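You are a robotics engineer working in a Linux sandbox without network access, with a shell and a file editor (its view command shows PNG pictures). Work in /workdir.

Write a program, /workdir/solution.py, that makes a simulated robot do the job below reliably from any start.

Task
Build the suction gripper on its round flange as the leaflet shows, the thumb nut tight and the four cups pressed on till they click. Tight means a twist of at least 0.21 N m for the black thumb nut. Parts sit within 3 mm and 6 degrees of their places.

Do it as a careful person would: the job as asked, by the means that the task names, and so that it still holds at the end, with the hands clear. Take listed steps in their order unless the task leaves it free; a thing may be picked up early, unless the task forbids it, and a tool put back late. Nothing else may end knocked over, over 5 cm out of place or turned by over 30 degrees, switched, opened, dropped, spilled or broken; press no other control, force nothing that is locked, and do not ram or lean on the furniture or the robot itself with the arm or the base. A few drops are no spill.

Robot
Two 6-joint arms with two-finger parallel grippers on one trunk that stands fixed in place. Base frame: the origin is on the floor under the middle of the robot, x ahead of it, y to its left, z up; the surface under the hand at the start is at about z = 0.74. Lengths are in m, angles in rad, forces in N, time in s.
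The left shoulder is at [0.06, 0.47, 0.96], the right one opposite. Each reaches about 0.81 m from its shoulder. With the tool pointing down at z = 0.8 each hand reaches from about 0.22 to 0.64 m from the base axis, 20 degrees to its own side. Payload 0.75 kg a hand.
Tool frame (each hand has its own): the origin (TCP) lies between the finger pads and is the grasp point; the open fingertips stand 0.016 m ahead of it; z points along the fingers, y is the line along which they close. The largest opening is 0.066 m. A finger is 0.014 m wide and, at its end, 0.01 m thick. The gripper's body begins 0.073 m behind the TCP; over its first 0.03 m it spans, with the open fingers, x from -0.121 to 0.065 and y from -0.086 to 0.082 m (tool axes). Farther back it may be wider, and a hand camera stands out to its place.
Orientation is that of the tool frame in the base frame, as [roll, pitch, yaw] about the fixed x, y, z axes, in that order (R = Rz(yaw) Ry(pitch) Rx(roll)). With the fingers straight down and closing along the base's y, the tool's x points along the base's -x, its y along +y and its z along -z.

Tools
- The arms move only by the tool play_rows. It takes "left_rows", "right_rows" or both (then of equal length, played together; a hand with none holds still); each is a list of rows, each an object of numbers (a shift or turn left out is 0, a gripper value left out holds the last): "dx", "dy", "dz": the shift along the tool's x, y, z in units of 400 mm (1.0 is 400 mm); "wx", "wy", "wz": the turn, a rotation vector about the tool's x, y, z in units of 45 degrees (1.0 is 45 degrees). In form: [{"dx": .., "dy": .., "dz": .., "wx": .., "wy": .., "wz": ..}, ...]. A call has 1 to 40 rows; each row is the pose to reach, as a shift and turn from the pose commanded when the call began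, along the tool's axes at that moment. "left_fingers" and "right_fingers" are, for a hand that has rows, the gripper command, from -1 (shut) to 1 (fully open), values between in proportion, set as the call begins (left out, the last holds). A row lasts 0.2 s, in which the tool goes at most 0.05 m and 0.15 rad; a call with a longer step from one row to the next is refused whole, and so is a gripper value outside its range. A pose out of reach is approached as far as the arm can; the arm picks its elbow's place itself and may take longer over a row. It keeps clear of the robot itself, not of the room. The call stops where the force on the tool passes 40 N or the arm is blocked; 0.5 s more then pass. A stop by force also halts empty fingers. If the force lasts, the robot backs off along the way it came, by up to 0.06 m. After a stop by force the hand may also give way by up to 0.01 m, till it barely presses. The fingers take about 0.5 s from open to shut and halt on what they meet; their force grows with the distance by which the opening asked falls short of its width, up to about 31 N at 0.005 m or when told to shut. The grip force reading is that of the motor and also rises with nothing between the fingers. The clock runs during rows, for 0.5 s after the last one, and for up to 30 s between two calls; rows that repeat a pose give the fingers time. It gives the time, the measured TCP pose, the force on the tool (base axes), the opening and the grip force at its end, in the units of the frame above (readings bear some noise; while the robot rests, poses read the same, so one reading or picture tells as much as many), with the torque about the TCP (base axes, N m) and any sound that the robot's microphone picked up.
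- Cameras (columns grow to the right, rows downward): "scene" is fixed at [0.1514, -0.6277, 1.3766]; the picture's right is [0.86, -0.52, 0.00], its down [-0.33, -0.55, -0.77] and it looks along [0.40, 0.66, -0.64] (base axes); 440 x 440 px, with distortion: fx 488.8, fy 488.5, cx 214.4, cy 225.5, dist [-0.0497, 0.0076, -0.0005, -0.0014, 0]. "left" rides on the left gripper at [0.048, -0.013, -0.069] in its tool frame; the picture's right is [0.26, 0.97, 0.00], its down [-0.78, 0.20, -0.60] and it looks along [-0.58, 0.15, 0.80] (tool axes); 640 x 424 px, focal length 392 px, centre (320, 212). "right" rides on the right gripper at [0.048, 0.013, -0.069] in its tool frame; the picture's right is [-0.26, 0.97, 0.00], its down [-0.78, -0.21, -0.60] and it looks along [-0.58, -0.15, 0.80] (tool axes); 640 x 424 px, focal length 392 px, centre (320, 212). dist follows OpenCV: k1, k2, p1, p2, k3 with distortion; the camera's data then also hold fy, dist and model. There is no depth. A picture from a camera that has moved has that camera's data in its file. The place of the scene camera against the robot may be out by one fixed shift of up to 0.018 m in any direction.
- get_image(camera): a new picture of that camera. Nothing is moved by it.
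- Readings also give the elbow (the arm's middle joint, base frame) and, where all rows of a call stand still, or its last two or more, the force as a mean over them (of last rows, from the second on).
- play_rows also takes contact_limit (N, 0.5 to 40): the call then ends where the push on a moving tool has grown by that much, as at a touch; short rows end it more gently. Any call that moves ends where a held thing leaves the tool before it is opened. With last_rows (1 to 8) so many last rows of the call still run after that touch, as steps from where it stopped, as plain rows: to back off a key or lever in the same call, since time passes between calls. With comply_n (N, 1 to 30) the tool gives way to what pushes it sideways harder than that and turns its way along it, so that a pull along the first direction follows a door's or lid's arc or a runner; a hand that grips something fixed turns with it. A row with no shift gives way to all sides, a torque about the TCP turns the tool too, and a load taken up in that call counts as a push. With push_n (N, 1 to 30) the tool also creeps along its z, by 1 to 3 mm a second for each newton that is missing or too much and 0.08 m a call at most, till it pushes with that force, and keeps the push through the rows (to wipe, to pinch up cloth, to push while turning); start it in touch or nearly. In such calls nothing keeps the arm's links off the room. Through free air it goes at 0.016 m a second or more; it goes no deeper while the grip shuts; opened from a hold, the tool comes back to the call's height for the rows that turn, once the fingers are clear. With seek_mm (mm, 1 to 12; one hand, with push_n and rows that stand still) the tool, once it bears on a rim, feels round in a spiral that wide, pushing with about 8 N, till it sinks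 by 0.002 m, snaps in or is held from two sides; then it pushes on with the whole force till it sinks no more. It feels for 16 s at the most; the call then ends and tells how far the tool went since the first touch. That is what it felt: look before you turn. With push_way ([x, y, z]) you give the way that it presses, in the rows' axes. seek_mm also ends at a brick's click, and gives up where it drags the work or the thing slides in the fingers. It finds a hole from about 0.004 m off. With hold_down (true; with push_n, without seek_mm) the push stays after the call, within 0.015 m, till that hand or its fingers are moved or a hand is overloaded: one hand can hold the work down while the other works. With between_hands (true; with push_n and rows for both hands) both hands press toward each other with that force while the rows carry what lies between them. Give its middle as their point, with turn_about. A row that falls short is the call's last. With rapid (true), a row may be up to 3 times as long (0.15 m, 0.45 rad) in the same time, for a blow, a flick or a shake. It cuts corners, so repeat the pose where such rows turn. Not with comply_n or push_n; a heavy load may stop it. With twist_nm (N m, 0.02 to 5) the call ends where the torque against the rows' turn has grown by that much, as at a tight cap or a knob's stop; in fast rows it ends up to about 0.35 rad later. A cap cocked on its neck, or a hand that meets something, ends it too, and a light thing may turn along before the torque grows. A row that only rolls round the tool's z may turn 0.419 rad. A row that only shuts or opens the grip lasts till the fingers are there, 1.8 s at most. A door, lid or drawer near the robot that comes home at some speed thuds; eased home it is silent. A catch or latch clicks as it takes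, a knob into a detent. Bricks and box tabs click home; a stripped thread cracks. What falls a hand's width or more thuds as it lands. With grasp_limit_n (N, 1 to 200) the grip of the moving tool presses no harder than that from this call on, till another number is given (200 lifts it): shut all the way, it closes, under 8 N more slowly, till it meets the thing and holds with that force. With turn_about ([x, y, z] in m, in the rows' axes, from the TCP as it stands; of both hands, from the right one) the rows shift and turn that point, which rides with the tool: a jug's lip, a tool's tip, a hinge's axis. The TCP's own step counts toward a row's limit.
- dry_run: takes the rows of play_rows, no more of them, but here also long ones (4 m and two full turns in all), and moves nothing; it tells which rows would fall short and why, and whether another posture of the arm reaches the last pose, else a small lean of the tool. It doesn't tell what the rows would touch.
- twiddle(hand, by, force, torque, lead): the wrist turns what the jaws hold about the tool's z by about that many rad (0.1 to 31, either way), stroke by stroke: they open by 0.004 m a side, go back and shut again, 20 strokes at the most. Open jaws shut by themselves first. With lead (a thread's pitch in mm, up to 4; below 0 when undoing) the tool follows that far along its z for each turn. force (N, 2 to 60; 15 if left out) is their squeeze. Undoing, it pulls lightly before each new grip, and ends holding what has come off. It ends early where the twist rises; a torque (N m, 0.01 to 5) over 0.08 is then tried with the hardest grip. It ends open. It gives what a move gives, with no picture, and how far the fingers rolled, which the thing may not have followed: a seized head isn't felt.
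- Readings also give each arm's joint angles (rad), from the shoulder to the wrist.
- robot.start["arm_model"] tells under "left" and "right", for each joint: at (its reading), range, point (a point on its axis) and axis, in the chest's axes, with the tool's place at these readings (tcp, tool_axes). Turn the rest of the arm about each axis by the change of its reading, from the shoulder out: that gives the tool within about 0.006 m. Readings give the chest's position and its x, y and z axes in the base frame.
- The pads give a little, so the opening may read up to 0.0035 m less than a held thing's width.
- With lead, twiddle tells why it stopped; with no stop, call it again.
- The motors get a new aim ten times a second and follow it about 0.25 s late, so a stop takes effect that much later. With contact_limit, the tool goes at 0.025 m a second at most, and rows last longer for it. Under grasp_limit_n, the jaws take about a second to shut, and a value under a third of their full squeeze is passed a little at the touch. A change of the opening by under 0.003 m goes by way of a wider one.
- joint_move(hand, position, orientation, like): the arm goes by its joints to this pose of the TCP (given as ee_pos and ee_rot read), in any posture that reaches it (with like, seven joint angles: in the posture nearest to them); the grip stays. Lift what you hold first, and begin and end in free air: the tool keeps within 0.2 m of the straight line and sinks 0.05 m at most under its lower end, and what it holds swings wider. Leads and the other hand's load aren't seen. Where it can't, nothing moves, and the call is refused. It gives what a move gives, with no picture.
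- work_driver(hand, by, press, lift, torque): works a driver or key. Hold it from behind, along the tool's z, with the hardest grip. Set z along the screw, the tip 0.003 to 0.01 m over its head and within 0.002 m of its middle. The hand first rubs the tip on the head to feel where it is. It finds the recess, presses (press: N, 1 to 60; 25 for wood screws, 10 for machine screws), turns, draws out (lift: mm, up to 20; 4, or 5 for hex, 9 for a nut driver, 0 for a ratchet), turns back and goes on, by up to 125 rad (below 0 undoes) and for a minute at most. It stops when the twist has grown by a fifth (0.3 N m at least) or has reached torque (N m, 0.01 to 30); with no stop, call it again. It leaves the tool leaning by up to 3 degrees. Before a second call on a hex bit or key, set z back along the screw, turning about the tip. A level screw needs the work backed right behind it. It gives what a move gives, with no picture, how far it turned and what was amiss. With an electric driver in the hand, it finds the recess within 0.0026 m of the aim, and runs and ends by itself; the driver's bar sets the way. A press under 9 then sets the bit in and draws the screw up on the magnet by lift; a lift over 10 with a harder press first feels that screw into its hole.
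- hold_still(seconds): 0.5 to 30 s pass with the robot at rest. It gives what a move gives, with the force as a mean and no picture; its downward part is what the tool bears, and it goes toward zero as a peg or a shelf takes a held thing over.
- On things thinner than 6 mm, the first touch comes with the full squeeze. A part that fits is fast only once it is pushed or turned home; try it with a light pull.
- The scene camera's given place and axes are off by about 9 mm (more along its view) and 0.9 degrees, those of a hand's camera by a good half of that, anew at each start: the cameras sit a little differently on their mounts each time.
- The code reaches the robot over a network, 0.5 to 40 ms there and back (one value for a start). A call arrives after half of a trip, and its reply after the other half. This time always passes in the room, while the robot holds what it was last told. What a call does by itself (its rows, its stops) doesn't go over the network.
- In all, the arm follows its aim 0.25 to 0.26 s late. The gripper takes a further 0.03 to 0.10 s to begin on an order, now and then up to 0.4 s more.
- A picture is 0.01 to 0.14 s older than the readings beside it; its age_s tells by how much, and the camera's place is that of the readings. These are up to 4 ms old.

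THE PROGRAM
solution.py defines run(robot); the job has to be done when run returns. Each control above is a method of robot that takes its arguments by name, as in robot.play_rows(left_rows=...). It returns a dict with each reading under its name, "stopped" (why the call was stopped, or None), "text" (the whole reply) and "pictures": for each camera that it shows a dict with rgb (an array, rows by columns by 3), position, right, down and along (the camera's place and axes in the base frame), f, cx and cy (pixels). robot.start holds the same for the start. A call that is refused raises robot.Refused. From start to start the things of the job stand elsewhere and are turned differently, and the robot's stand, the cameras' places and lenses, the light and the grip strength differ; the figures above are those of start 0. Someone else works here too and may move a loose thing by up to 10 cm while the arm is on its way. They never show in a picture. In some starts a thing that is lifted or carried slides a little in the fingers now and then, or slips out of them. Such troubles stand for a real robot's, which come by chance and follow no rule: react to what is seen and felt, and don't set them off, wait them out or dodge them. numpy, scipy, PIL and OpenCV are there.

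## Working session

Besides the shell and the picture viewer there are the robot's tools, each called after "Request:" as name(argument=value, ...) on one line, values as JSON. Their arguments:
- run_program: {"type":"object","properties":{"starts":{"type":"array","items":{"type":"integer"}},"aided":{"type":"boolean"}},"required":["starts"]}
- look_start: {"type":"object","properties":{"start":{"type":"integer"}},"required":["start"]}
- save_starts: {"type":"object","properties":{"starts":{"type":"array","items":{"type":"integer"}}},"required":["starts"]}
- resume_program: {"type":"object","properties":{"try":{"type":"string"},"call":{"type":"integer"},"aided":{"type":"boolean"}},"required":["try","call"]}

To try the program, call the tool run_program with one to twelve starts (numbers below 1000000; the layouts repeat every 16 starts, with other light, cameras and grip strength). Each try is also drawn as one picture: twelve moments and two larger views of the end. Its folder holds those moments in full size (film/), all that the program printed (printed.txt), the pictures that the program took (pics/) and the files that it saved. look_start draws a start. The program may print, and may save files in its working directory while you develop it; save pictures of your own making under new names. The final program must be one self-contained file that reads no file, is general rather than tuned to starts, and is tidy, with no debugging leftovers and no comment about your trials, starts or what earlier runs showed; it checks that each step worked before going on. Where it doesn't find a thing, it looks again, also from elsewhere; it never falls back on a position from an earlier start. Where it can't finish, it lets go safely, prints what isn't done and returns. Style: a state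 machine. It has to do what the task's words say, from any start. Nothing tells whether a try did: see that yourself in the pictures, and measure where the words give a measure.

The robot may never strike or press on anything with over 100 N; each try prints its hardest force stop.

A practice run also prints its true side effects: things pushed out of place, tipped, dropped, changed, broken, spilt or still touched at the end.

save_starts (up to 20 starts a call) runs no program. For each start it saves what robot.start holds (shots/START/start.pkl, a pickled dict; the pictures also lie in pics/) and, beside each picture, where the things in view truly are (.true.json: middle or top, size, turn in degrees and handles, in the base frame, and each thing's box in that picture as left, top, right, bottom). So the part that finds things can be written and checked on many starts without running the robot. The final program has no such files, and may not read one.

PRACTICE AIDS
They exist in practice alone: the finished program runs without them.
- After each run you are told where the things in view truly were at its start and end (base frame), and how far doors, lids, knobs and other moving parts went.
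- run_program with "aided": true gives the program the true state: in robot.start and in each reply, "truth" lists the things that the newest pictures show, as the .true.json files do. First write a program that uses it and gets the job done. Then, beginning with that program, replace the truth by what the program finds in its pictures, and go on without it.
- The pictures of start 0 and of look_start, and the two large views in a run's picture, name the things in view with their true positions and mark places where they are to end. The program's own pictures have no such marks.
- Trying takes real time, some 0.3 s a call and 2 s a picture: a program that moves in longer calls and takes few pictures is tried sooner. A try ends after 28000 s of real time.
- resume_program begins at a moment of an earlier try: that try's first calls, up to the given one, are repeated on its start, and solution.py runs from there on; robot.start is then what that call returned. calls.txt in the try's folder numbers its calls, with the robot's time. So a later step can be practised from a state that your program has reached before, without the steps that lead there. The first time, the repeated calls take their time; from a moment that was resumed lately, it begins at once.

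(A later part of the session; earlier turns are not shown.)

Request:
run_program(starts=[156,157,158,159,160,161,162,163,164,165,166,168])

```text
start 156: the program ran to its end; ended at 1037 s after 619 calls; force stops 0; side effects: none; picture: runs/035_start156/film.png
truly, at the start (base frame, m): gripper flange middle [0.534, 0.337, 0.777], turned 159.0 degrees; dowel pin middle [0.325, -0.157, 0.755], turned -13.0 degrees; dowel pin middle [0.461, -0.059, 0.763], turned -41.0 degrees; red gasket middle [0.415, 0.157, 0.742], turned 38.0 degrees; blue cup frame middle [0.569, 0.182, 0.758], turned 80.0 degrees; thick washer middle [0.307, -0.009, 0.742], turned -151.0 degrees; black thumb nut middle [0.496, 0.051, 0.747], turned -100.0 degrees; orange suction cup middle [0.351, 0.067, 0.754], turned -96.0 degrees; orange suction cup middle [0.437, 0.042, 0.754], turned -35.0 degrees; orange suction cup middle [0.582, 0.023, 0.754], turned -101.0 degrees; orange suction cup middle [0.414, -0.04, 0.762], turned 67.0 degrees; wooden parts board middle [0.462, -0.12, 0.749], turned -95.0 degrees; wooden rest block middle [0.375, 0.25, 0.747], turned -90.0 degrees; red mushroom head middle [0.395, 0.61, 0.754], turned -90.0 degrees
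truly, at the end (base frame, m): gripper flange middle [0.537, 0.338, 0.777], turned 124.0 degrees; dowel pin middle [0.552, 0.316, 0.783], turned -63.0 degrees; dowel pin middle [0.522, 0.361, 0.783], turned -76.0 degrees; red gasket middle [0.538, 0.338, 0.784], turned 124.0 degrees; blue cup frame middle [0.537, 0.338, 0.804], turned 124.0 degrees; black thumb nut middle [0.537, 0.338, 0.809], turned 156.0 degrees; orange suction cup middle [0.535, 0.402, 0.826], turned -52.0 degrees; orange suction cup middle [0.478, 0.364, 0.826], turned -19.0 degrees; orange suction cup middle [0.595, 0.311, 0.826], turned -29.0 degrees; orange suction cup middle [0.539, 0.273, 0.826], turned 37.0 degrees; wooden rest block middle [0.375, 0.25, 0.747], turned -90.0 degrees; new element middle [0.445, -0.54, 0.767], turned -90.0 degrees; red mushroom head middle [0.395, 0.61, 0.754], turned -90.0 degrees; orange lamp lens middle [0.36, 0.68, 0.751], turned -90.0 degrees; white fuse middle [0.52, 0.623, 0.765], turned -90.0 degrees; clogged element middle [0.485, -0.69, 0.799], turned -90.0 degrees
The suction gripper is built.

start 157: the program ran to its end; ended at 1413 s after 882 calls; force stops 0; side effects: none; picture: runs/035_start157/film.png
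truly, at the start (base frame, m): gripper flange middle [0.455, -0.01, 0.777], turned -90.0 degrees; dowel pin middle [0.362, -0.074, 0.755], turned -78.0 degrees; dowel pin middle [0.579, -0.095, 0.755], turned -23.0 degrees; red gasket middle [0.347, 0.015, 0.742], turned -15.0 degrees; blue cup frame middle [0.489, 0.165, 0.758], turned 84.0 degrees; thick washer middle [0.49, -0.09, 0.742], turned -93.0 degrees; black thumb nut middle [0.309, -0.287, 0.747], turned -98.0 degrees; orange suction cup middle [0.559, -0.026, 0.754], turned -152.0 degrees; orange suction cup middle [0.457, -0.306, 0.762], turned -41.0 degrees; orange suction cup middle [0.572, -0.332, 0.754], turned -98.0 degrees; orange suction cup middle [0.596, -0.244, 0.754], turned -129.0 degrees; wooden rest block middle [0.375, 0.15, 0.747], turned -90.0 degrees; wooden parts board middle [0.447, -0.243, 0.749], turned -104.0 degrees; new element middle [0.445, -0.64, 0.767], turned -90.0 degrees
truly, at the end (base frame, m): gripper flange middle [0.383, 0.239, 0.777], turned -26.0 degrees; dowel pin middle [0.359, 0.251, 0.783], turned -49.0 degrees; dowel pin middle [0.407, 0.228, 0.783], turned 97.0 degrees; red gasket middle [0.383, 0.238, 0.784], turned 155.0 degrees; blue cup frame middle [0.383, 0.238, 0.804], turned -25.0 degrees; black thumb nut middle [0.383, 0.239, 0.809], turned 52.0 degrees; orange suction cup middle [0.319, 0.231, 0.826], turned 20.0 degrees; orange suction cup middle [0.447, 0.246, 0.826], turned -29.0 degrees; orange suction cup middle [0.418, 0.184, 0.826], turned -8.0 degrees; orange suction cup middle [0.348, 0.293, 0.826], turned 6.0 degrees; red mushroom head middle [0.395, 0.51, 0.754], turned -90.0 degrees; orange lamp lens middle [0.36, 0.58, 0.751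], turned -90.0 degrees; grey fuse cap middle [0.43, 0.58, 0.754], turned -90.0 degrees; wooden parts board middle [0.447, -0.243, 0.749], turned -104.0 degrees; white fuse middle [0.52, 0.523, 0.765], turned -90.0 degrees; white fuse middle [0.52, 0.563, 0.765], turned -90.0 degrees
The suction gripper is built.

start 158: the program ran to its end; ended at 1143 s after 674 calls; force stops 0; side effects: none; picture: runs/035_start158/film.png
truly, at the start (base frame, m): gripper flange middle [0.402, 0.155, 0.777], turned -12.0 degrees; dowel pin middle [0.496, 0.157, 0.755], turned -103.0 degrees; dowel pin middle [0.519, 0.106, 0.755], turned -121.0 degrees; red gasket middle [0.285, 0.134, 0.742], turned -55.0 degrees; blue cup frame middle [0.441, 0.313, 0.758], turned -15.0 degrees; thick washer middle [0.292, 0.025, 0.742], turned -159.0 degrees; black thumb nut middle [0.293, -0.143, 0.747], turned -124.0 degrees; orange suction cup middle [0.305, 0.23, 0.754], turned 77.0 degrees; orange suction cup middle [0.355, -0.06, 0.753], turned 34.0 degrees; orange suction cup middle [0.498, -0.261, 0.754], turned 136.0 degrees; orange suction cup middle [0.527, 0.066, 0.754], turned 6.0 degrees; wooden parts board middle [0.431, -0.08, 0.749], turned -93.0 degrees; wooden rest block middle [0.325, 0.3, 0.747], turned -90.0 degrees; gripper leaflet middle [0.692, 0.144, 0.873], turned -99.0 degrees
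truly, at the end (base frame, m): gripper flange middle [0.402, 0.157, 0.777], turned -82.0 degrees; dowel pin middle [0.398, 0.183, 0.783], turned -168.0 degrees; dowel pin middle [0.406, 0.13, 0.783], turned -149.0 degrees; red gasket middle [0.401, 0.157, 0.784], turned -82.0 degrees; blue cup frame middle [0.401, 0.157, 0.804], turned -82.0 degrees; black thumb nut middle [0.402, 0.157, 0.809], turned 127.0 degrees; orange suction cup middle [0.36, 0.206, 0.826], turned 36.0 degrees; orange suction cup middle [0.443, 0.107, 0.826], turned 103.0 degrees; orange suction cup middle [0.375, 0.097, 0.826], turned 107.0 degrees; orange suction cup middle [0.427, 0.216, 0.826], turned -58.0 degrees; new element middle [0.395, -0.49, 0.767], turned -90.0 degrees; wooden rest block middle [0.325, 0.3, 0.747], turned -90.0 degrees; clogged element middle [0.435, -0.64, 0.799], turned -90.0 degrees; red mushroom head middle [0.345, 0.66, 0.754], turned -90.0 degrees; grey fuse cap middle [0.38, 0.73, 0.754], turned -90.0 degrees; wooden parts board middle [0.431, -0.08, 0.749], turned -93.0 degrees
The suction gripper is built.

start 159: the program ran to its end; ended at 1235 s after 761 calls; force stops 0; side effects: none; picture: runs/035_start159/film.png
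truly, at the start (base frame, m): gripper flange middle [0.552, 0.065, 0.777], turned -172.0 degrees; dowel pin middle [0.42, 0.112, 0.755], turned -50.0 degrees; red gasket middle [0.297, -0.019, 0.742], turned -140.0 degrees; blue cup frame middle [0.563, 0.327, 0.758], turned 166.0 degrees; thick washer middle [0.347, -0.187, 0.742], turned 158.0 degrees; black thumb nut middle [0.463, 0.191, 0.747], turned -109.0 degrees; orange suction cup middle [0.369, -0.249, 0.754], turned 161.0 degrees; orange suction cup middle [0.566, -0.096, 0.754], turned -100.0 degrees; orange suction cup middle [0.36, 0.058, 0.754], turned 77.0 degrees; orange suction cup middle [0.482, -0.297, 0.754], turned -180.0 degrees; wooden rest block middle [0.325, 0.25, 0.747], turned -90.0 degrees; wooden parts board middle [0.435, -0.125, 0.749], turned -90.0 degrees
truly, at the end (base frame, m): gripper flange middle [0.407, 0.33, 0.777], turned -167.0 degrees; dowel pin middle [0.381, 0.324, 0.783], turned -20.0 degrees; dowel pin middle [0.434, 0.336, 0.783], turned 65.0 degrees; red gasket middle [0.407, 0.329, 0.784], turned 12.0 degrees; blue cup frame middle [0.407, 0.33, 0.804], turned -167.0 degrees; black thumb nut middle [0.407, 0.33, 0.809], turned 115.0 degrees; orange suction cup middle [0.468, 0.31, 0.826], turned -47.0 degrees; orange suction cup middle [0.361, 0.284, 0.826], turned 97.0 degrees; orange suction cup middle [0.453, 0.376, 0.826], turned 134.0 degrees; orange suction cup middle [0.346, 0.35, 0.826], turned 177.0 degrees; new element middle [0.395, -0.54, 0.767], turned -90.0 degrees; wooden rest block middle [0.325, 0.25, 0.747], turned -90.0 degrees; red mushroom head middle [0.345, 0.61, 0.754], turned -90.0 degrees; white fuse middle [0.47, 0.623, 0.765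], turned -90.0 degrees; orange lamp lens middle [0.31, 0.68, 0.751], turned -90.0 degrees; grey fuse cap middle [0.38, 0.68, 0.754], turned -90.0 degrees
The suction gripper is built.

start 160: the program ran to its end; ended at 1168 s after 705 calls; force stops 0; side effects: none; picture: runs/035_start160/film.png
truly, at the start (base frame, m): gripper flange middle [0.464, 0.042, 0.777], turned -102.0 degrees; dowel pin middle [0.417, -0.292, 0.755], turned -21.0 degrees; dowel pin middle [0.367, 0.148, 0.755], turned -88.0 degrees; red gasket middle [0.277, -0.048, 0.742], turned 83.0 degrees; blue cup frame middle [0.497, 0.248, 0.758], turned 140.0 degrees; thick washer middle [0.314, -0.261, 0.742], turned 4.0 degrees; black thumb nut middle [0.361, 0.089, 0.747], turned 141.0 degrees; orange suction cup middle [0.292, -0.131, 0.754], turned 72.0 degrees; orange suction cup middle [0.632, -0.184, 0.754], turned 180.0 degrees; orange suction cup middle [0.315, -0.192, 0.754], turned -63.0 degrees; orange suction cup middle [0.364, -0.026, 0.754], turned -50.0 degrees; wooden rest block middle [0.325, 0.2, 0.747], turned -90.0 degrees; wooden parts board middle [0.435, -0.175, 0.749], turned -90.0 degrees; red mushroom head middle [0.345, 0.56, 0.754], turned -90.0 degrees; white fuse middle [0.47, 0.573, 0.765], turned -90.0 degrees
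truly, at the end (base frame, m): gripper flange middle [0.453, 0.125, 0.777], turned -148.0 degrees; dowel pin middle [0.43, 0.111, 0.783], turned -94.0 degrees; red gasket middle [0.454, 0.125, 0.784], turned 31.0 degrees; blue cup frame middle [0.453, 0.125, 0.804], turned -148.0 degrees; thick washer middle [0.453, 0.125, 0.8], turned -171.0 degrees; black thumb nut middle [0.453, 0.125, 0.809], turned 135.0 degrees; orange suction cup middle [0.389, 0.125, 0.826], turned -162.0 degrees; orange suction cup middle [0.518, 0.125, 0.826], turned -74.0 degrees; orange suction cup middle [0.425, 0.067, 0.826], turned -160.0 degrees; orange suction cup middle [0.482, 0.183, 0.826], turned -89.0 degrees; new element middle [0.395, -0.59, 0.767], turned -90.0 degrees; wooden rest block middle [0.325, 0.2, 0.747], turned -90.0 degrees; white fuse middle [0.47, 0.573, 0.765], turned -90.0 degrees; wooden parts board middle [0.435, -0.175, 0.749], turned -90.0 degrees; dark parts rack middle [0.505, 0.635, 0.75], turned -90.0 degrees; clogged element middle [0.435, -0.74, 0.799], turned -90.0 degrees
The suction gripper is built.

start 161: the program ran to its end; ended at 1124 s after 656 calls; force stops 0; side effects: none; picture: runs/035_start161/film.png
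truly, at the start (base frame, m): gripper flange middle [0.35, 0.138, 0.777], turned -151.0 degrees; dowel pin middle [0.28, -0.025, 0.755], turned 33.0 degrees; dowel pin middle [0.425, -0.236, 0.755], turned -7.0 degrees; red gasket middle [0.534, 0.171, 0.751], turned 33.0 degrees; blue cup frame middle [0.465, 0.301, 0.758], turned -169.0 degrees; thick washer middle [0.372, -0.191, 0.742], turned 148.0 degrees; black thumb nut middle [0.507, 0.142, 0.747], turned -157.0 degrees; orange suction cup middle [0.314, -0.148, 0.754], turned 121.0 degrees; orange suction cup middle [0.54, 0.031, 0.754], turned 135.0 degrees; orange suction cup middle [0.454, 0.099, 0.754], turned 86.0 degrees; orange suction cup middle [0.563, -0.147, 0.754], turned 167.0 degrees; wooden parts board middle [0.435, -0.075, 0.749], turned -90.0 degrees; wooden rest block middle [0.325, 0.3, 0.747], turned -90.0 degrees
truly, at the end (base frame, m): gripper flange middle [0.35, 0.137, 0.777], turned 155.0 degrees; dowel pin middle [0.326, 0.148, 0.783], turned 12.0 degrees; dowel pin middle [0.374, 0.125, 0.783], turned -128.0 degrees; red gasket middle [0.351, 0.137, 0.784], turned -24.0 degrees; blue cup frame middle [0.351, 0.137, 0.804], turned 154.0 degrees; thick washer middle [0.35, 0.137, 0.8], turned -67.0 degrees; black thumb nut middle [0.35, 0.137, 0.809], turned 149.0 degrees; orange suction cup middle [0.385, 0.083, 0.826], turned 57.0 degrees; orange suction cup middle [0.316, 0.191, 0.826], turned -165.0 degrees; orange suction cup middle [0.286, 0.13, 0.826], turned -115.0 degrees; orange suction cup middle [0.415, 0.144, 0.826], turned -80.0 degrees; new element middle [0.395, -0.49, 0.767], turned -90.0 degrees; wooden rest block middle [0.325, 0.3, 0.747], turned -90.0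 degrees; clogged element middle [0.435, -0.64, 0.799], turned -90.0 degrees; red mushroom head middle [0.345, 0.66, 0.754], turned -90.0 degrees; white fuse middle [0.47, 0.673, 0.765], turned -90.0 degrees
The suction gripper is built.

start 162: the program ran to its end; ended at 1062 s after 637 calls; force stops 0; side effects: none; picture: runs/035_start162/film.png
truly, at the start (base frame, m): gripper flange middle [0.368, 0.046, 0.777], turned 32.0 degrees; dowel pin middle [0.247, 0.043, 0.755], turned -23.0 degrees; dowel pin middle [0.332, 0.138, 0.755], turned 18.0 degrees; red gasket middle [0.306, 0.281, 0.742], turned 72.0 degrees; blue cup frame middle [0.473, 0.257, 0.758], turned 18.0 degrees; thick washer middle [0.518, 0.087, 0.742], turned -165.0 degrees; black thumb nut middle [0.293, -0.271, 0.747], turned -96.0 degrees; orange suction cup middle [0.372, -0.347, 0.754], turned -77.0 degrees; orange suction cup middle [0.449, -0.332, 0.754], turned 84.0 degrees; orange suction cup middle [0.553, -0.181, 0.754], turned 131.0 degrees; orange suction cup middle [0.54, 0.03, 0.754], turned -111.0 degrees; wooden rest block middle [0.325, 0.2, 0.747], turned -90.0 degrees; wooden parts board middle [0.435, -0.175, 0.749], turned -90.0 degrees; gripper leaflet middle [0.708, -0.004, 0.873], turned -94.0 degrees; red mushroom head middle [0.345, 0.56, 0.754], turned -90.0 degrees
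truly, at the end (base frame, m): gripper flange middle [0.335, 0.018, 0.777], turned -41.0 degrees; dowel pin middle [0.315, 0.036, 0.783], turned 78.0 degrees; dowel pin middle [0.356, 0.001, 0.783], turned -55.0 degrees; red gasket middle [0.334, 0.018, 0.784], turned 139.0 degrees; blue cup frame middle [0.336, 0.018, 0.804], turned 139.0 degrees; thick washer middle [0.335, 0.018, 0.8], turned 16.0 degrees; black thumb nut middle [0.335, 0.018, 0.809], turned 68.0 degrees; orange suction cup middle [0.272, 0.028, 0.826], turned 111.0 degrees; orange suction cup middle [0.355, -0.044, 0.826], turned 146.0 degrees; orange suction cup middle [0.4, 0.007, 0.826], turned 157.0 degrees; orange suction cup middle [0.316, 0.079, 0.826], turned 148.0 degrees; red mushroom head middle [0.345, 0.56, 0.754], turned -90.0 degrees; new element middle [0.395, -0.59, 0.767], turned -90.0 degrees; wooden rest block middle [0.325, 0.2, 0.747], turned -90.0 degrees; white fuse middle [0.47, 0.573, 0.765], turned -90.0 degrees; orange lamp lens middle [0.31, 0.63, 0.751], turned -90.0 degrees
The suction gripper is built.

start 163: the program ran to its end; ended at 1067 s after 649 calls; force stops 0; side effects: none; picture: runs/035_start163/film.png
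truly, at the start (base frame, m): gripper flange middle [0.404, 0.001, 0.777], turned -177.0 degrees; dowel pin middle [0.382, -0.104, 0.755], turned -137.0 degrees; dowel pin middle [0.589, -0.25, 0.755], turned 22.0 degrees; red gasket middle [0.338, 0.144, 0.751], turned -100.0 degrees; blue cup frame middle [0.503, 0.241, 0.758], turned -11.0 degrees; thick washer middle [0.402, -0.246, 0.742], turned 174.0 degrees; black thumb nut middle [0.533, -0.062, 0.747], turned 109.0 degrees; orange suction cup middle [0.439, 0.111, 0.754], turned -55.0 degrees; orange suction cup middle [0.541, 0.001, 0.754], turned -153.0 degrees; orange suction cup middle [0.511, 0.118, 0.754], turned 31.0 degrees; orange suction cup middle [0.338, -0.172, 0.754], turned -159.0 degrees; wooden rest block middle [0.371, 0.15, 0.747], turned -88.0 degrees; wooden parts board middle [0.485, -0.225, 0.749], turned -90.0 degrees
truly, at the end (base frame, m): gripper flange middle [0.366, 0.038, 0.777], turned 81.0 degrees; dowel pin middle [0.361, 0.012, 0.783], turned -107.0 degrees; dowel pin middle [0.369, 0.065, 0.783], turned -72.0 degrees; red gasket middle [0.366, 0.038, 0.784], turned -98.0 degrees; blue cup frame middle [0.366, 0.039, 0.804], turned -98.0 degrees; black thumb nut middle [0.366, 0.038, 0.809], turned 46.0 degrees; orange suction cup middle [0.34, 0.098, 0.826], turned -3.0 degrees; orange suction cup middle [0.391, -0.021, 0.826], turned 154.0 degrees; orange suction cup middle [0.408, 0.088, 0.826], turned -2.0 degrees; orange suction cup middle [0.324, -0.011, 0.826], turned -136.0 degrees; wooden rest block middle [0.37, 0.15, 0.747], turned -88.0 degrees; wooden parts board middle [0.485, -0.225, 0.749], turned -90.0 degrees; new element middle [0.445, -0.64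, 0.767], turned -90.0 degrees; dark parts rack middle [0.555, 0.585, 0.75], turned -90.0 degrees
The suction gripper is built.

start 164: the program ran to its end; ended at 1251 s after 708 calls; force stops 0; side effects: none; picture: runs/035_start164/film.png
truly, at the start (base frame, m): gripper flange middle [0.382, -0.002, 0.777], turned -90.0 degrees; dowel pin middle [0.278, -0.249, 0.755], turned 175.0 degrees; dowel pin middle [0.46, 0.083, 0.755], turned 147.0 degrees; red gasket middle [0.596, -0.042, 0.742], turned 72.0 degrees; blue cup frame middle [0.513, 0.212, 0.758], turned 95.0 degrees; thick washer middle [0.322, -0.148, 0.742], turned 133.0 degrees; black thumb nut middle [0.34, -0.222, 0.747], turned -171.0 degrees; orange suction cup middle [0.414, 0.126, 0.754], turned -110.0 degrees; orange suction cup middle [0.594, -0.143, 0.754], turned -93.0 degrees; orange suction cup middle [0.348, 0.104, 0.754], turned 27.0 degrees; orange suction cup middle [0.62, -0.233, 0.754], turned -93.0 degrees; wooden parts board middle [0.435, -0.175, 0.749], turned -90.0 degrees; wooden rest block middle [0.325, 0.2, 0.747], turned -90.0 degrees
truly, at the end (base frame, m): gripper flange middle [0.304, -0.01, 0.777], turned -135.0 degrees; dowel pin middle [0.285, -0.029, 0.783], turned 34.0 degrees; dowel pin middle [0.324, 0.009, 0.783], turned 1.0 degrees; red gasket middle [0.305, -0.011, 0.784], turned 45.0 degrees; blue cup frame middle [0.304, -0.011, 0.804], turned 46.0 degrees; black thumb nut middle [0.304, -0.01, 0.809], turned -91.0 degrees; orange suction cup middle [0.241, -0.027, 0.826], turned 70.0 degrees; orange suction cup middle [0.367, 0.005, 0.826], turned -72.0 degrees; orange suction cup middle [0.318, 0.052, 0.826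], turned -131.0 degrees; orange suction cup middle [0.29, -0.074, 0.826], turned 121.0 degrees; new element middle [0.395, -0.59, 0.767], turned -90.0 degrees; wooden rest block middle [0.325, 0.2, 0.747], turned -90.0 degrees; wooden parts board middle [0.435, -0.175, 0.749], turned -90.0 degrees; clogged element middle [0.435, -0.74, 0.799], turned -90.0 degrees
The suction gripper is built.

start 165: the program ran to its end; ended at 1036 s after 639 calls; force stops 0; side effects: none; picture: runs/035_start165/film.png
truly, at the start (base frame, m): gripper flange middle [0.518, -0.06, 0.777], turned -108.0 degrees; dowel pin middle [0.256, -0.041, 0.755], turned -92.0 degrees; dowel pin middle [0.369, -0.063, 0.755], turned -111.0 degrees; red gasket middle [0.323, 0.197, 0.742], turned -13.0 degrees; blue cup frame middle [0.539, 0.142, 0.758], turned 38.0 degrees; thick washer middle [0.392, -0.414, 0.742], turned 61.0 degrees; black thumb nut middle [0.407, 0.0, 0.747], turned -123.0 degrees; orange suction cup middle [0.503, -0.308, 0.762], turned -83.0 degrees; orange suction cup middle [0.268, -0.187, 0.754], turned -127.0 degrees; orange suction cup middle [0.343, -0.21, 0.754], turned -124.0 degrees; orange suction cup middle [0.318, -0.109, 0.754], turned 148.0 degrees; wooden rest block middle [0.325, 0.1, 0.747], turned -90.0 degrees; wooden parts board middle [0.459, -0.245, 0.749], turned -90.0 degrees; gripper leaflet middle [0.77, -0.146, 0.873], turned -89.0 degrees
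truly, at the end (base frame, m): gripper flange middle [0.325, 0.01, 0.777], turned -128.0 degrees; dowel pin middle [0.342, 0.032, 0.783], turned 126.0 degrees; dowel pin middle [0.309, -0.011, 0.783], turned -72.0 degrees; red gasket middle [0.326, 0.01, 0.784], turned -128.0 degrees; blue cup frame middle [0.326, 0.011, 0.804], turned -127.0 degrees; black thumb nut middle [0.325, 0.01, 0.809], turned 160.0 degrees; orange suction cup middle [0.332, 0.076, 0.826], turned -109.0 degrees; orange suction cup middle [0.386, 0.034, 0.826], turned 146.0 degrees; orange suction cup middle [0.265, -0.012, 0.826], turned -151.0 degrees; orange suction cup middle [0.319, -0.053, 0.826], turned -162.0 degrees; red mushroom head middle [0.345, 0.46, 0.754], turned -90.0 degrees; wooden parts board middle [0.459, -0.246, 0.749], turned -90.0 degrees; dark parts rack middle [0.505, 0.535, 0.75], turned -90.0 degrees; new element middle [0.395, -0.69, 0.767], turned -90.0 degrees; wooden rest block middle [0.325, 0.1, 0.747], turned -90.0 degrees
The suction gripper is built.

start 166: the program ran to its end; ended at 763 s after 216 calls; force stops 0; side effects: none; picture: runs/035_start166/film.png
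truly, at the start (base frame, m): gripper flange middle [0.541, 0.206, 0.777], turned 13.0 degrees; dowel pin middle [0.39, 0.094, 0.755], turned -127.0 degrees; dowel pin middle [0.419, 0.003, 0.755], turned 134.0 degrees; red gasket middle [0.297, 0.267, 0.742], turned 6.0 degrees; blue cup frame middle [0.554, 0.009, 0.758], turned -31.0 degrees; thick washer middle [0.553, -0.172, 0.742], turned 5.0 degrees; orange suction cup middle [0.428, -0.165, 0.762], turned 93.0 degrees; orange suction cup middle [0.293, -0.255, 0.754], turned -33.0 degrees; orange suction cup middle [0.376, -0.031, 0.754], turned 60.0 degrees; orange suction cup middle [0.404, -0.048, 0.76], turned 4.0 degrees; wooden parts board middle [0.426, -0.193, 0.749], turned -85.0 degrees; wooden rest block middle [0.325, 0.2, 0.747], turned -90.0 degrees
truly, at the end (base frame, m): gripper flange middle [0.541, 0.206, 0.777], turned 13.0 degrees; dowel pin middle [0.39, 0.094, 0.755], turned -127.0 degrees; dowel pin middle [0.419, 0.003, 0.755], turned 134.0 degrees; red gasket middle [0.297, 0.267, 0.742], turned 6.0 degrees; blue cup frame middle [0.554, 0.009, 0.758], turned -31.0 degrees; thick washer middle [0.553, -0.172, 0.742], turned 5.0 degrees; black thumb nut middle [0.305, -0.158, 0.747], turned 154.0 degrees; orange suction cup middle [0.428, -0.165, 0.762], turned 93.0 degrees; orange suction cup middle [0.293, -0.255, 0.754], turned -33.0 degrees; orange suction cup middle [0.376, -0.031, 0.754], turned 60.0 degrees; orange suction cup middle [0.404, -0.048, 0.76], turned 4.0 degrees; red mushroom head middle [0.345, 0.56, 0.754], turned -90.0 degrees; new element middle [0.395, -0.59, 0.767], turned -90.0 degrees; wooden rest block middle [0.325, 0.2, 0.747], turned -90.0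 degrees; white fuse middle [0.47, 0.573, 0.765], turned -90.0 degrees; wooden parts board middle [0.426, -0.193, 0.749], turned -85.0 degrees
Not done: pin, pin, gasket, frame, washer, nut, cup, cup, cup, cup (no pin is to be seen).

start 168: the program ran to its end; ended at 1147 s after 713 calls; force stops 0; side effects: none; picture: runs/035_start168/film.png
truly, at the start (base frame, m): gripper flange middle [0.423, 0.058, 0.777], turned -171.0 degrees; dowel pin middle [0.341, -0.214, 0.755], turned -119.0 degrees; red gasket middle [0.617, 0.185, 0.742], turned 159.0 degrees; blue cup frame middle [0.497, 0.315, 0.758], turned -103.0 degrees; thick washer middle [0.509, -0.282, 0.742], turned -63.0 degrees; black thumb nut middle [0.322, 0.118, 0.747], turned -120.0 degrees; orange suction cup middle [0.318, 0.281, 0.754], turned -162.0 degrees; orange suction cup middle [0.618, -0.244, 0.754], turned 180.0 degrees; orange suction cup middle [0.558, 0.029, 0.754], turned -70.0 degrees; orange suction cup middle [0.544, 0.106, 0.754], turned -20.0 degrees; wooden parts board middle [0.485, -0.125, 0.749], turned -90.0 degrees; wooden rest block middle [0.375, 0.25, 0.747], turned -90.0 degrees
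truly, at the end (base frame, m): gripper flange middle [0.431, 0.128, 0.777], turned 77.0 degrees; dowel pin middle [0.425, 0.102, 0.783], turned 110.0 degrees; dowel pin middle [0.438, 0.154, 0.783], turned 33.0 degrees; red gasket middle [0.432, 0.129, 0.784], turned 77.0 degrees; blue cup frame middle [0.432, 0.127, 0.804], turned -104.0 degrees; black thumb nut middle [0.431, 0.128, 0.809], turned 60.0 degrees; orange suction cup middle [0.412, 0.189, 0.826], turned 131.0 degrees; orange suction cup middle [0.386, 0.082, 0.826], turned -166.0 degrees; orange suction cup middle [0.452, 0.066, 0.826], turned -136.0 degrees; orange suction cup middle [0.478, 0.173, 0.826], turned -71.0 degrees; wooden rest block middle [0.375, 0.25, 0.747], turned -90.0 degrees; new element middle [0.445, -0.54, 0.767], turned -90.0 degrees; red mushroom head middle [0.395, 0.61, 0.754], turned -90.0 degrees; orange lamp lens middle [0.36, 0.68, 0.751], turned -90.0 degrees; clogged element middle [0.485, -0.69, 0.799], turned -90.0 degrees; wooden parts board middle [0.485, -0.125, 0.749], turned -90.0 degrees
The suction gripper is built.
```

```bash
cd /workdir; ls runs | tail -15; ls runs/035_start166; sed -n 1,120p runs/035_start166/log.txt | cut -c1-220
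```

```text
034_start1035
034_start1036
034_start1037
035_start156
035_start157
035_start158
035_start159
035_start160
035_start161
035_start162
035_start163
035_start164
035_start165
035_start166
035_start168
calls.txt
film
film.png
log.txt
pics
printed.txt
replies.txt
snaps
solution.py
== survey 0 t 0
   flange [531.9 197.6 776.9] lean 0
   gasket [289.4 262.3 742.2] lean 0
   rest [316.  194.6 746.7] lean 0
   flange [529.  193.7 776.9] lean 0
   gasket [286.8 260.4 742.3] lean 0
   rest [313.  192.5 746.7] lean 0
== choose 66 t 193
== find 66 t 193
     carve cup [386. -46. 759.] [0.7 0.8 0.8 0.8 0.8 0.9 0.9 0.9]
     carve cup [370. -72. 759.] [0.7 0.8 0.8 0.8 0.9 0.9 0.9 0.9]
     carve cup [394. -34. 769.] [0.8 0.8 0.8 0.9 0.9 0.9 0.9 0.9]
     carve cup [378. -60. 769.] [0.8 0.8 0.8 0.8 0.8 0.9 0.9 0.9]
    on flange cup [383. -47. 758.] 0.24 lean 67
    on flange cup [384. -46. 758.] 0.22 lean 66
    on flange cup [387. -42. 761.] 0.21 lean 67
    on flange cup [385. -44. 760.] 0.21 lean 68
   found frame [537.5  -4.3 757.7] lean 0
   found cup [358.9 -39.1 753.6] lean 0
   found nut [ 290.5 -158.6  747.5] lean 0
   found washer [ 532.1 -185.5  742. ] lean 0
   found pin [402.2  -6.9 755. ] lean 0
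   found pin [374.9  85.1 755. ] lean 0
     [snap 0]
     [snap 1]
     [snap 2]
     [snap 3]
== find 76 t 249
   gone washer
   gone pin
     carve cup [ 412. -178.  759.] [19.6 19.9 19.9 20.  20.  20.  20.  20. ]
     carve cup [388. -58. 759.] [24.5 24.6 24.6 24.6 24.7 24.8 24.8 24.8]
     carve cup [ 404. -170.  769.] [19.8 20.1 20.1 20.2 20.5 20.6 20.6 20.7]
     carve cup [384. -52. 769.] [24.6 24.6 24.6 24.7 24.8 24.8 24.8 24.8]
    on flange washer [510. 165. 753.] 0.07 lean 22
    on flange washer [486. 205. 788.] 0.07 lean 27
    on flange washer [509. 157. 753.] 0.06 lean 18
    on flange washer [481. 221. 754.] 0.06 lean 15
    on flange pin [536. 178. 786.] 0.24 lean 90
    on flange pin [536. 178. 786.] 0.23 lean 90
    on flange pin [538. 201. 786.] 0.22 lean 90
    on flange pin [537. 200. 786.] 0.22 lean 90
     [snap 4]
     [snap 5]
     [snap 6]
     [snap 7]
     [snap 8]
     [snap 9]
     [snap 10]
     [snap 11]
     [snap 12]
     [snap 13]
     [snap 14]
     [snap 15]
     [snap 16]
     [snap 17]
== find 105 t 326
   gone nut
   gone pin
     carve nut [212. 204. 749.] [15.6 15.7 15.7 15.8 15.8 15.8 15.8 15.8]
     carve nut [210.  74. 749.] [10.5 10.8 11.2 11.2 11.3 11.3 11.3 11.3]
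     carve nut [216. 208. 759.] [10.6 10.7 10.8 10.8 10.8 10.8 10.8 10.8]
     carve nut [216.  74. 759.] [10.6 10.7 10.7 10.8 10.8 10.8 10.9 11. ]
    on flange nut [208. 207. 759.] 0.29 lean 101
    on flange nut [214. 206. 754.] 0.19 lean 63
    on flange washer [512. 217. 790.] 0.32 lean 96
    on flange washer [511. 218. 794.] 0.32 lean 96
    on flange washer [528. 199. 788.] 0.13 lean 22
    on flange washer [556. 236. 754.] 0.09 lean 35
    on flange pin [555. 220. 754.] 0.24 lean 90
    on flange pin [560. 221. 754.] 0.24 lean 90
    on flange pin [553. 228. 754.] 0.23 lean 90
    on flange pin [553. 228. 754.] 0.22 lean 90
   found cup [385.6 -57.9 759.6] lean 148
   found cup [ 406.4 -183.2  753.8] lean 0
   found washer [234.6 -74.  753.8] lean 61
     [snap 18]
     [snap 19]
     [snap 20]
     [snap 21]
     [snap 22]
     [snap 23]
     [snap 24]
     [snap 25]
     [snap 26]
     [snap 27]
     [snap 28]
     [snap 29]
     [snap 30]
     [snap 31]
== choose 140 t 448
== find 140 t 448
    on flange pin [572. 200. 754.] 0.24 lean 90
    on flange pin [572. 200. 754.] 0.22 lean 90
    on flange pin [563. 178. 754.] 0.22 lean 90
    on flange pin [533. 209. 786.] 0.21 lean 90
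   found nut [ 288.3 -159.   747.5] lean 0
   found pin [401.8  -7.3 755. ] lean 0
     [snap 32]
     [snap 33]
     [snap 34]
     [snap 35]
== find 150 t 504
   gone cup
   gone washer
   gone pin
     carve cup [ 412. -180.  759.] [19.7 19.8 19.9 19.9 19.9 20.  20.  20. ]
     carve cup [ 406. -172.  769.] [19.8 19.8 20.  20.  20.  20.  20.  20.1]
    on flange washer [530. 187. 787.] 0.10 lean 20
    on flange washer [495. 218. 753.] 0.08 lean 15
    on flange washer [527. 199. 786.] 0.08 lean 16
    on flange washer [523. 195. 788.] 0.08 lean 16
    on flange pin [534. 161. 754.] 0.26 lean 90
    on flange pin [534. 161. 753.] 0.24 lean 90
    on flange pin [534. 161. 753.] 0.24 lean 90
    on flange pin [511. 164. 754.] 0.22 lean 90
     [snap 36]
     [snap 37]
     [snap 38]
     [snap 39]
```

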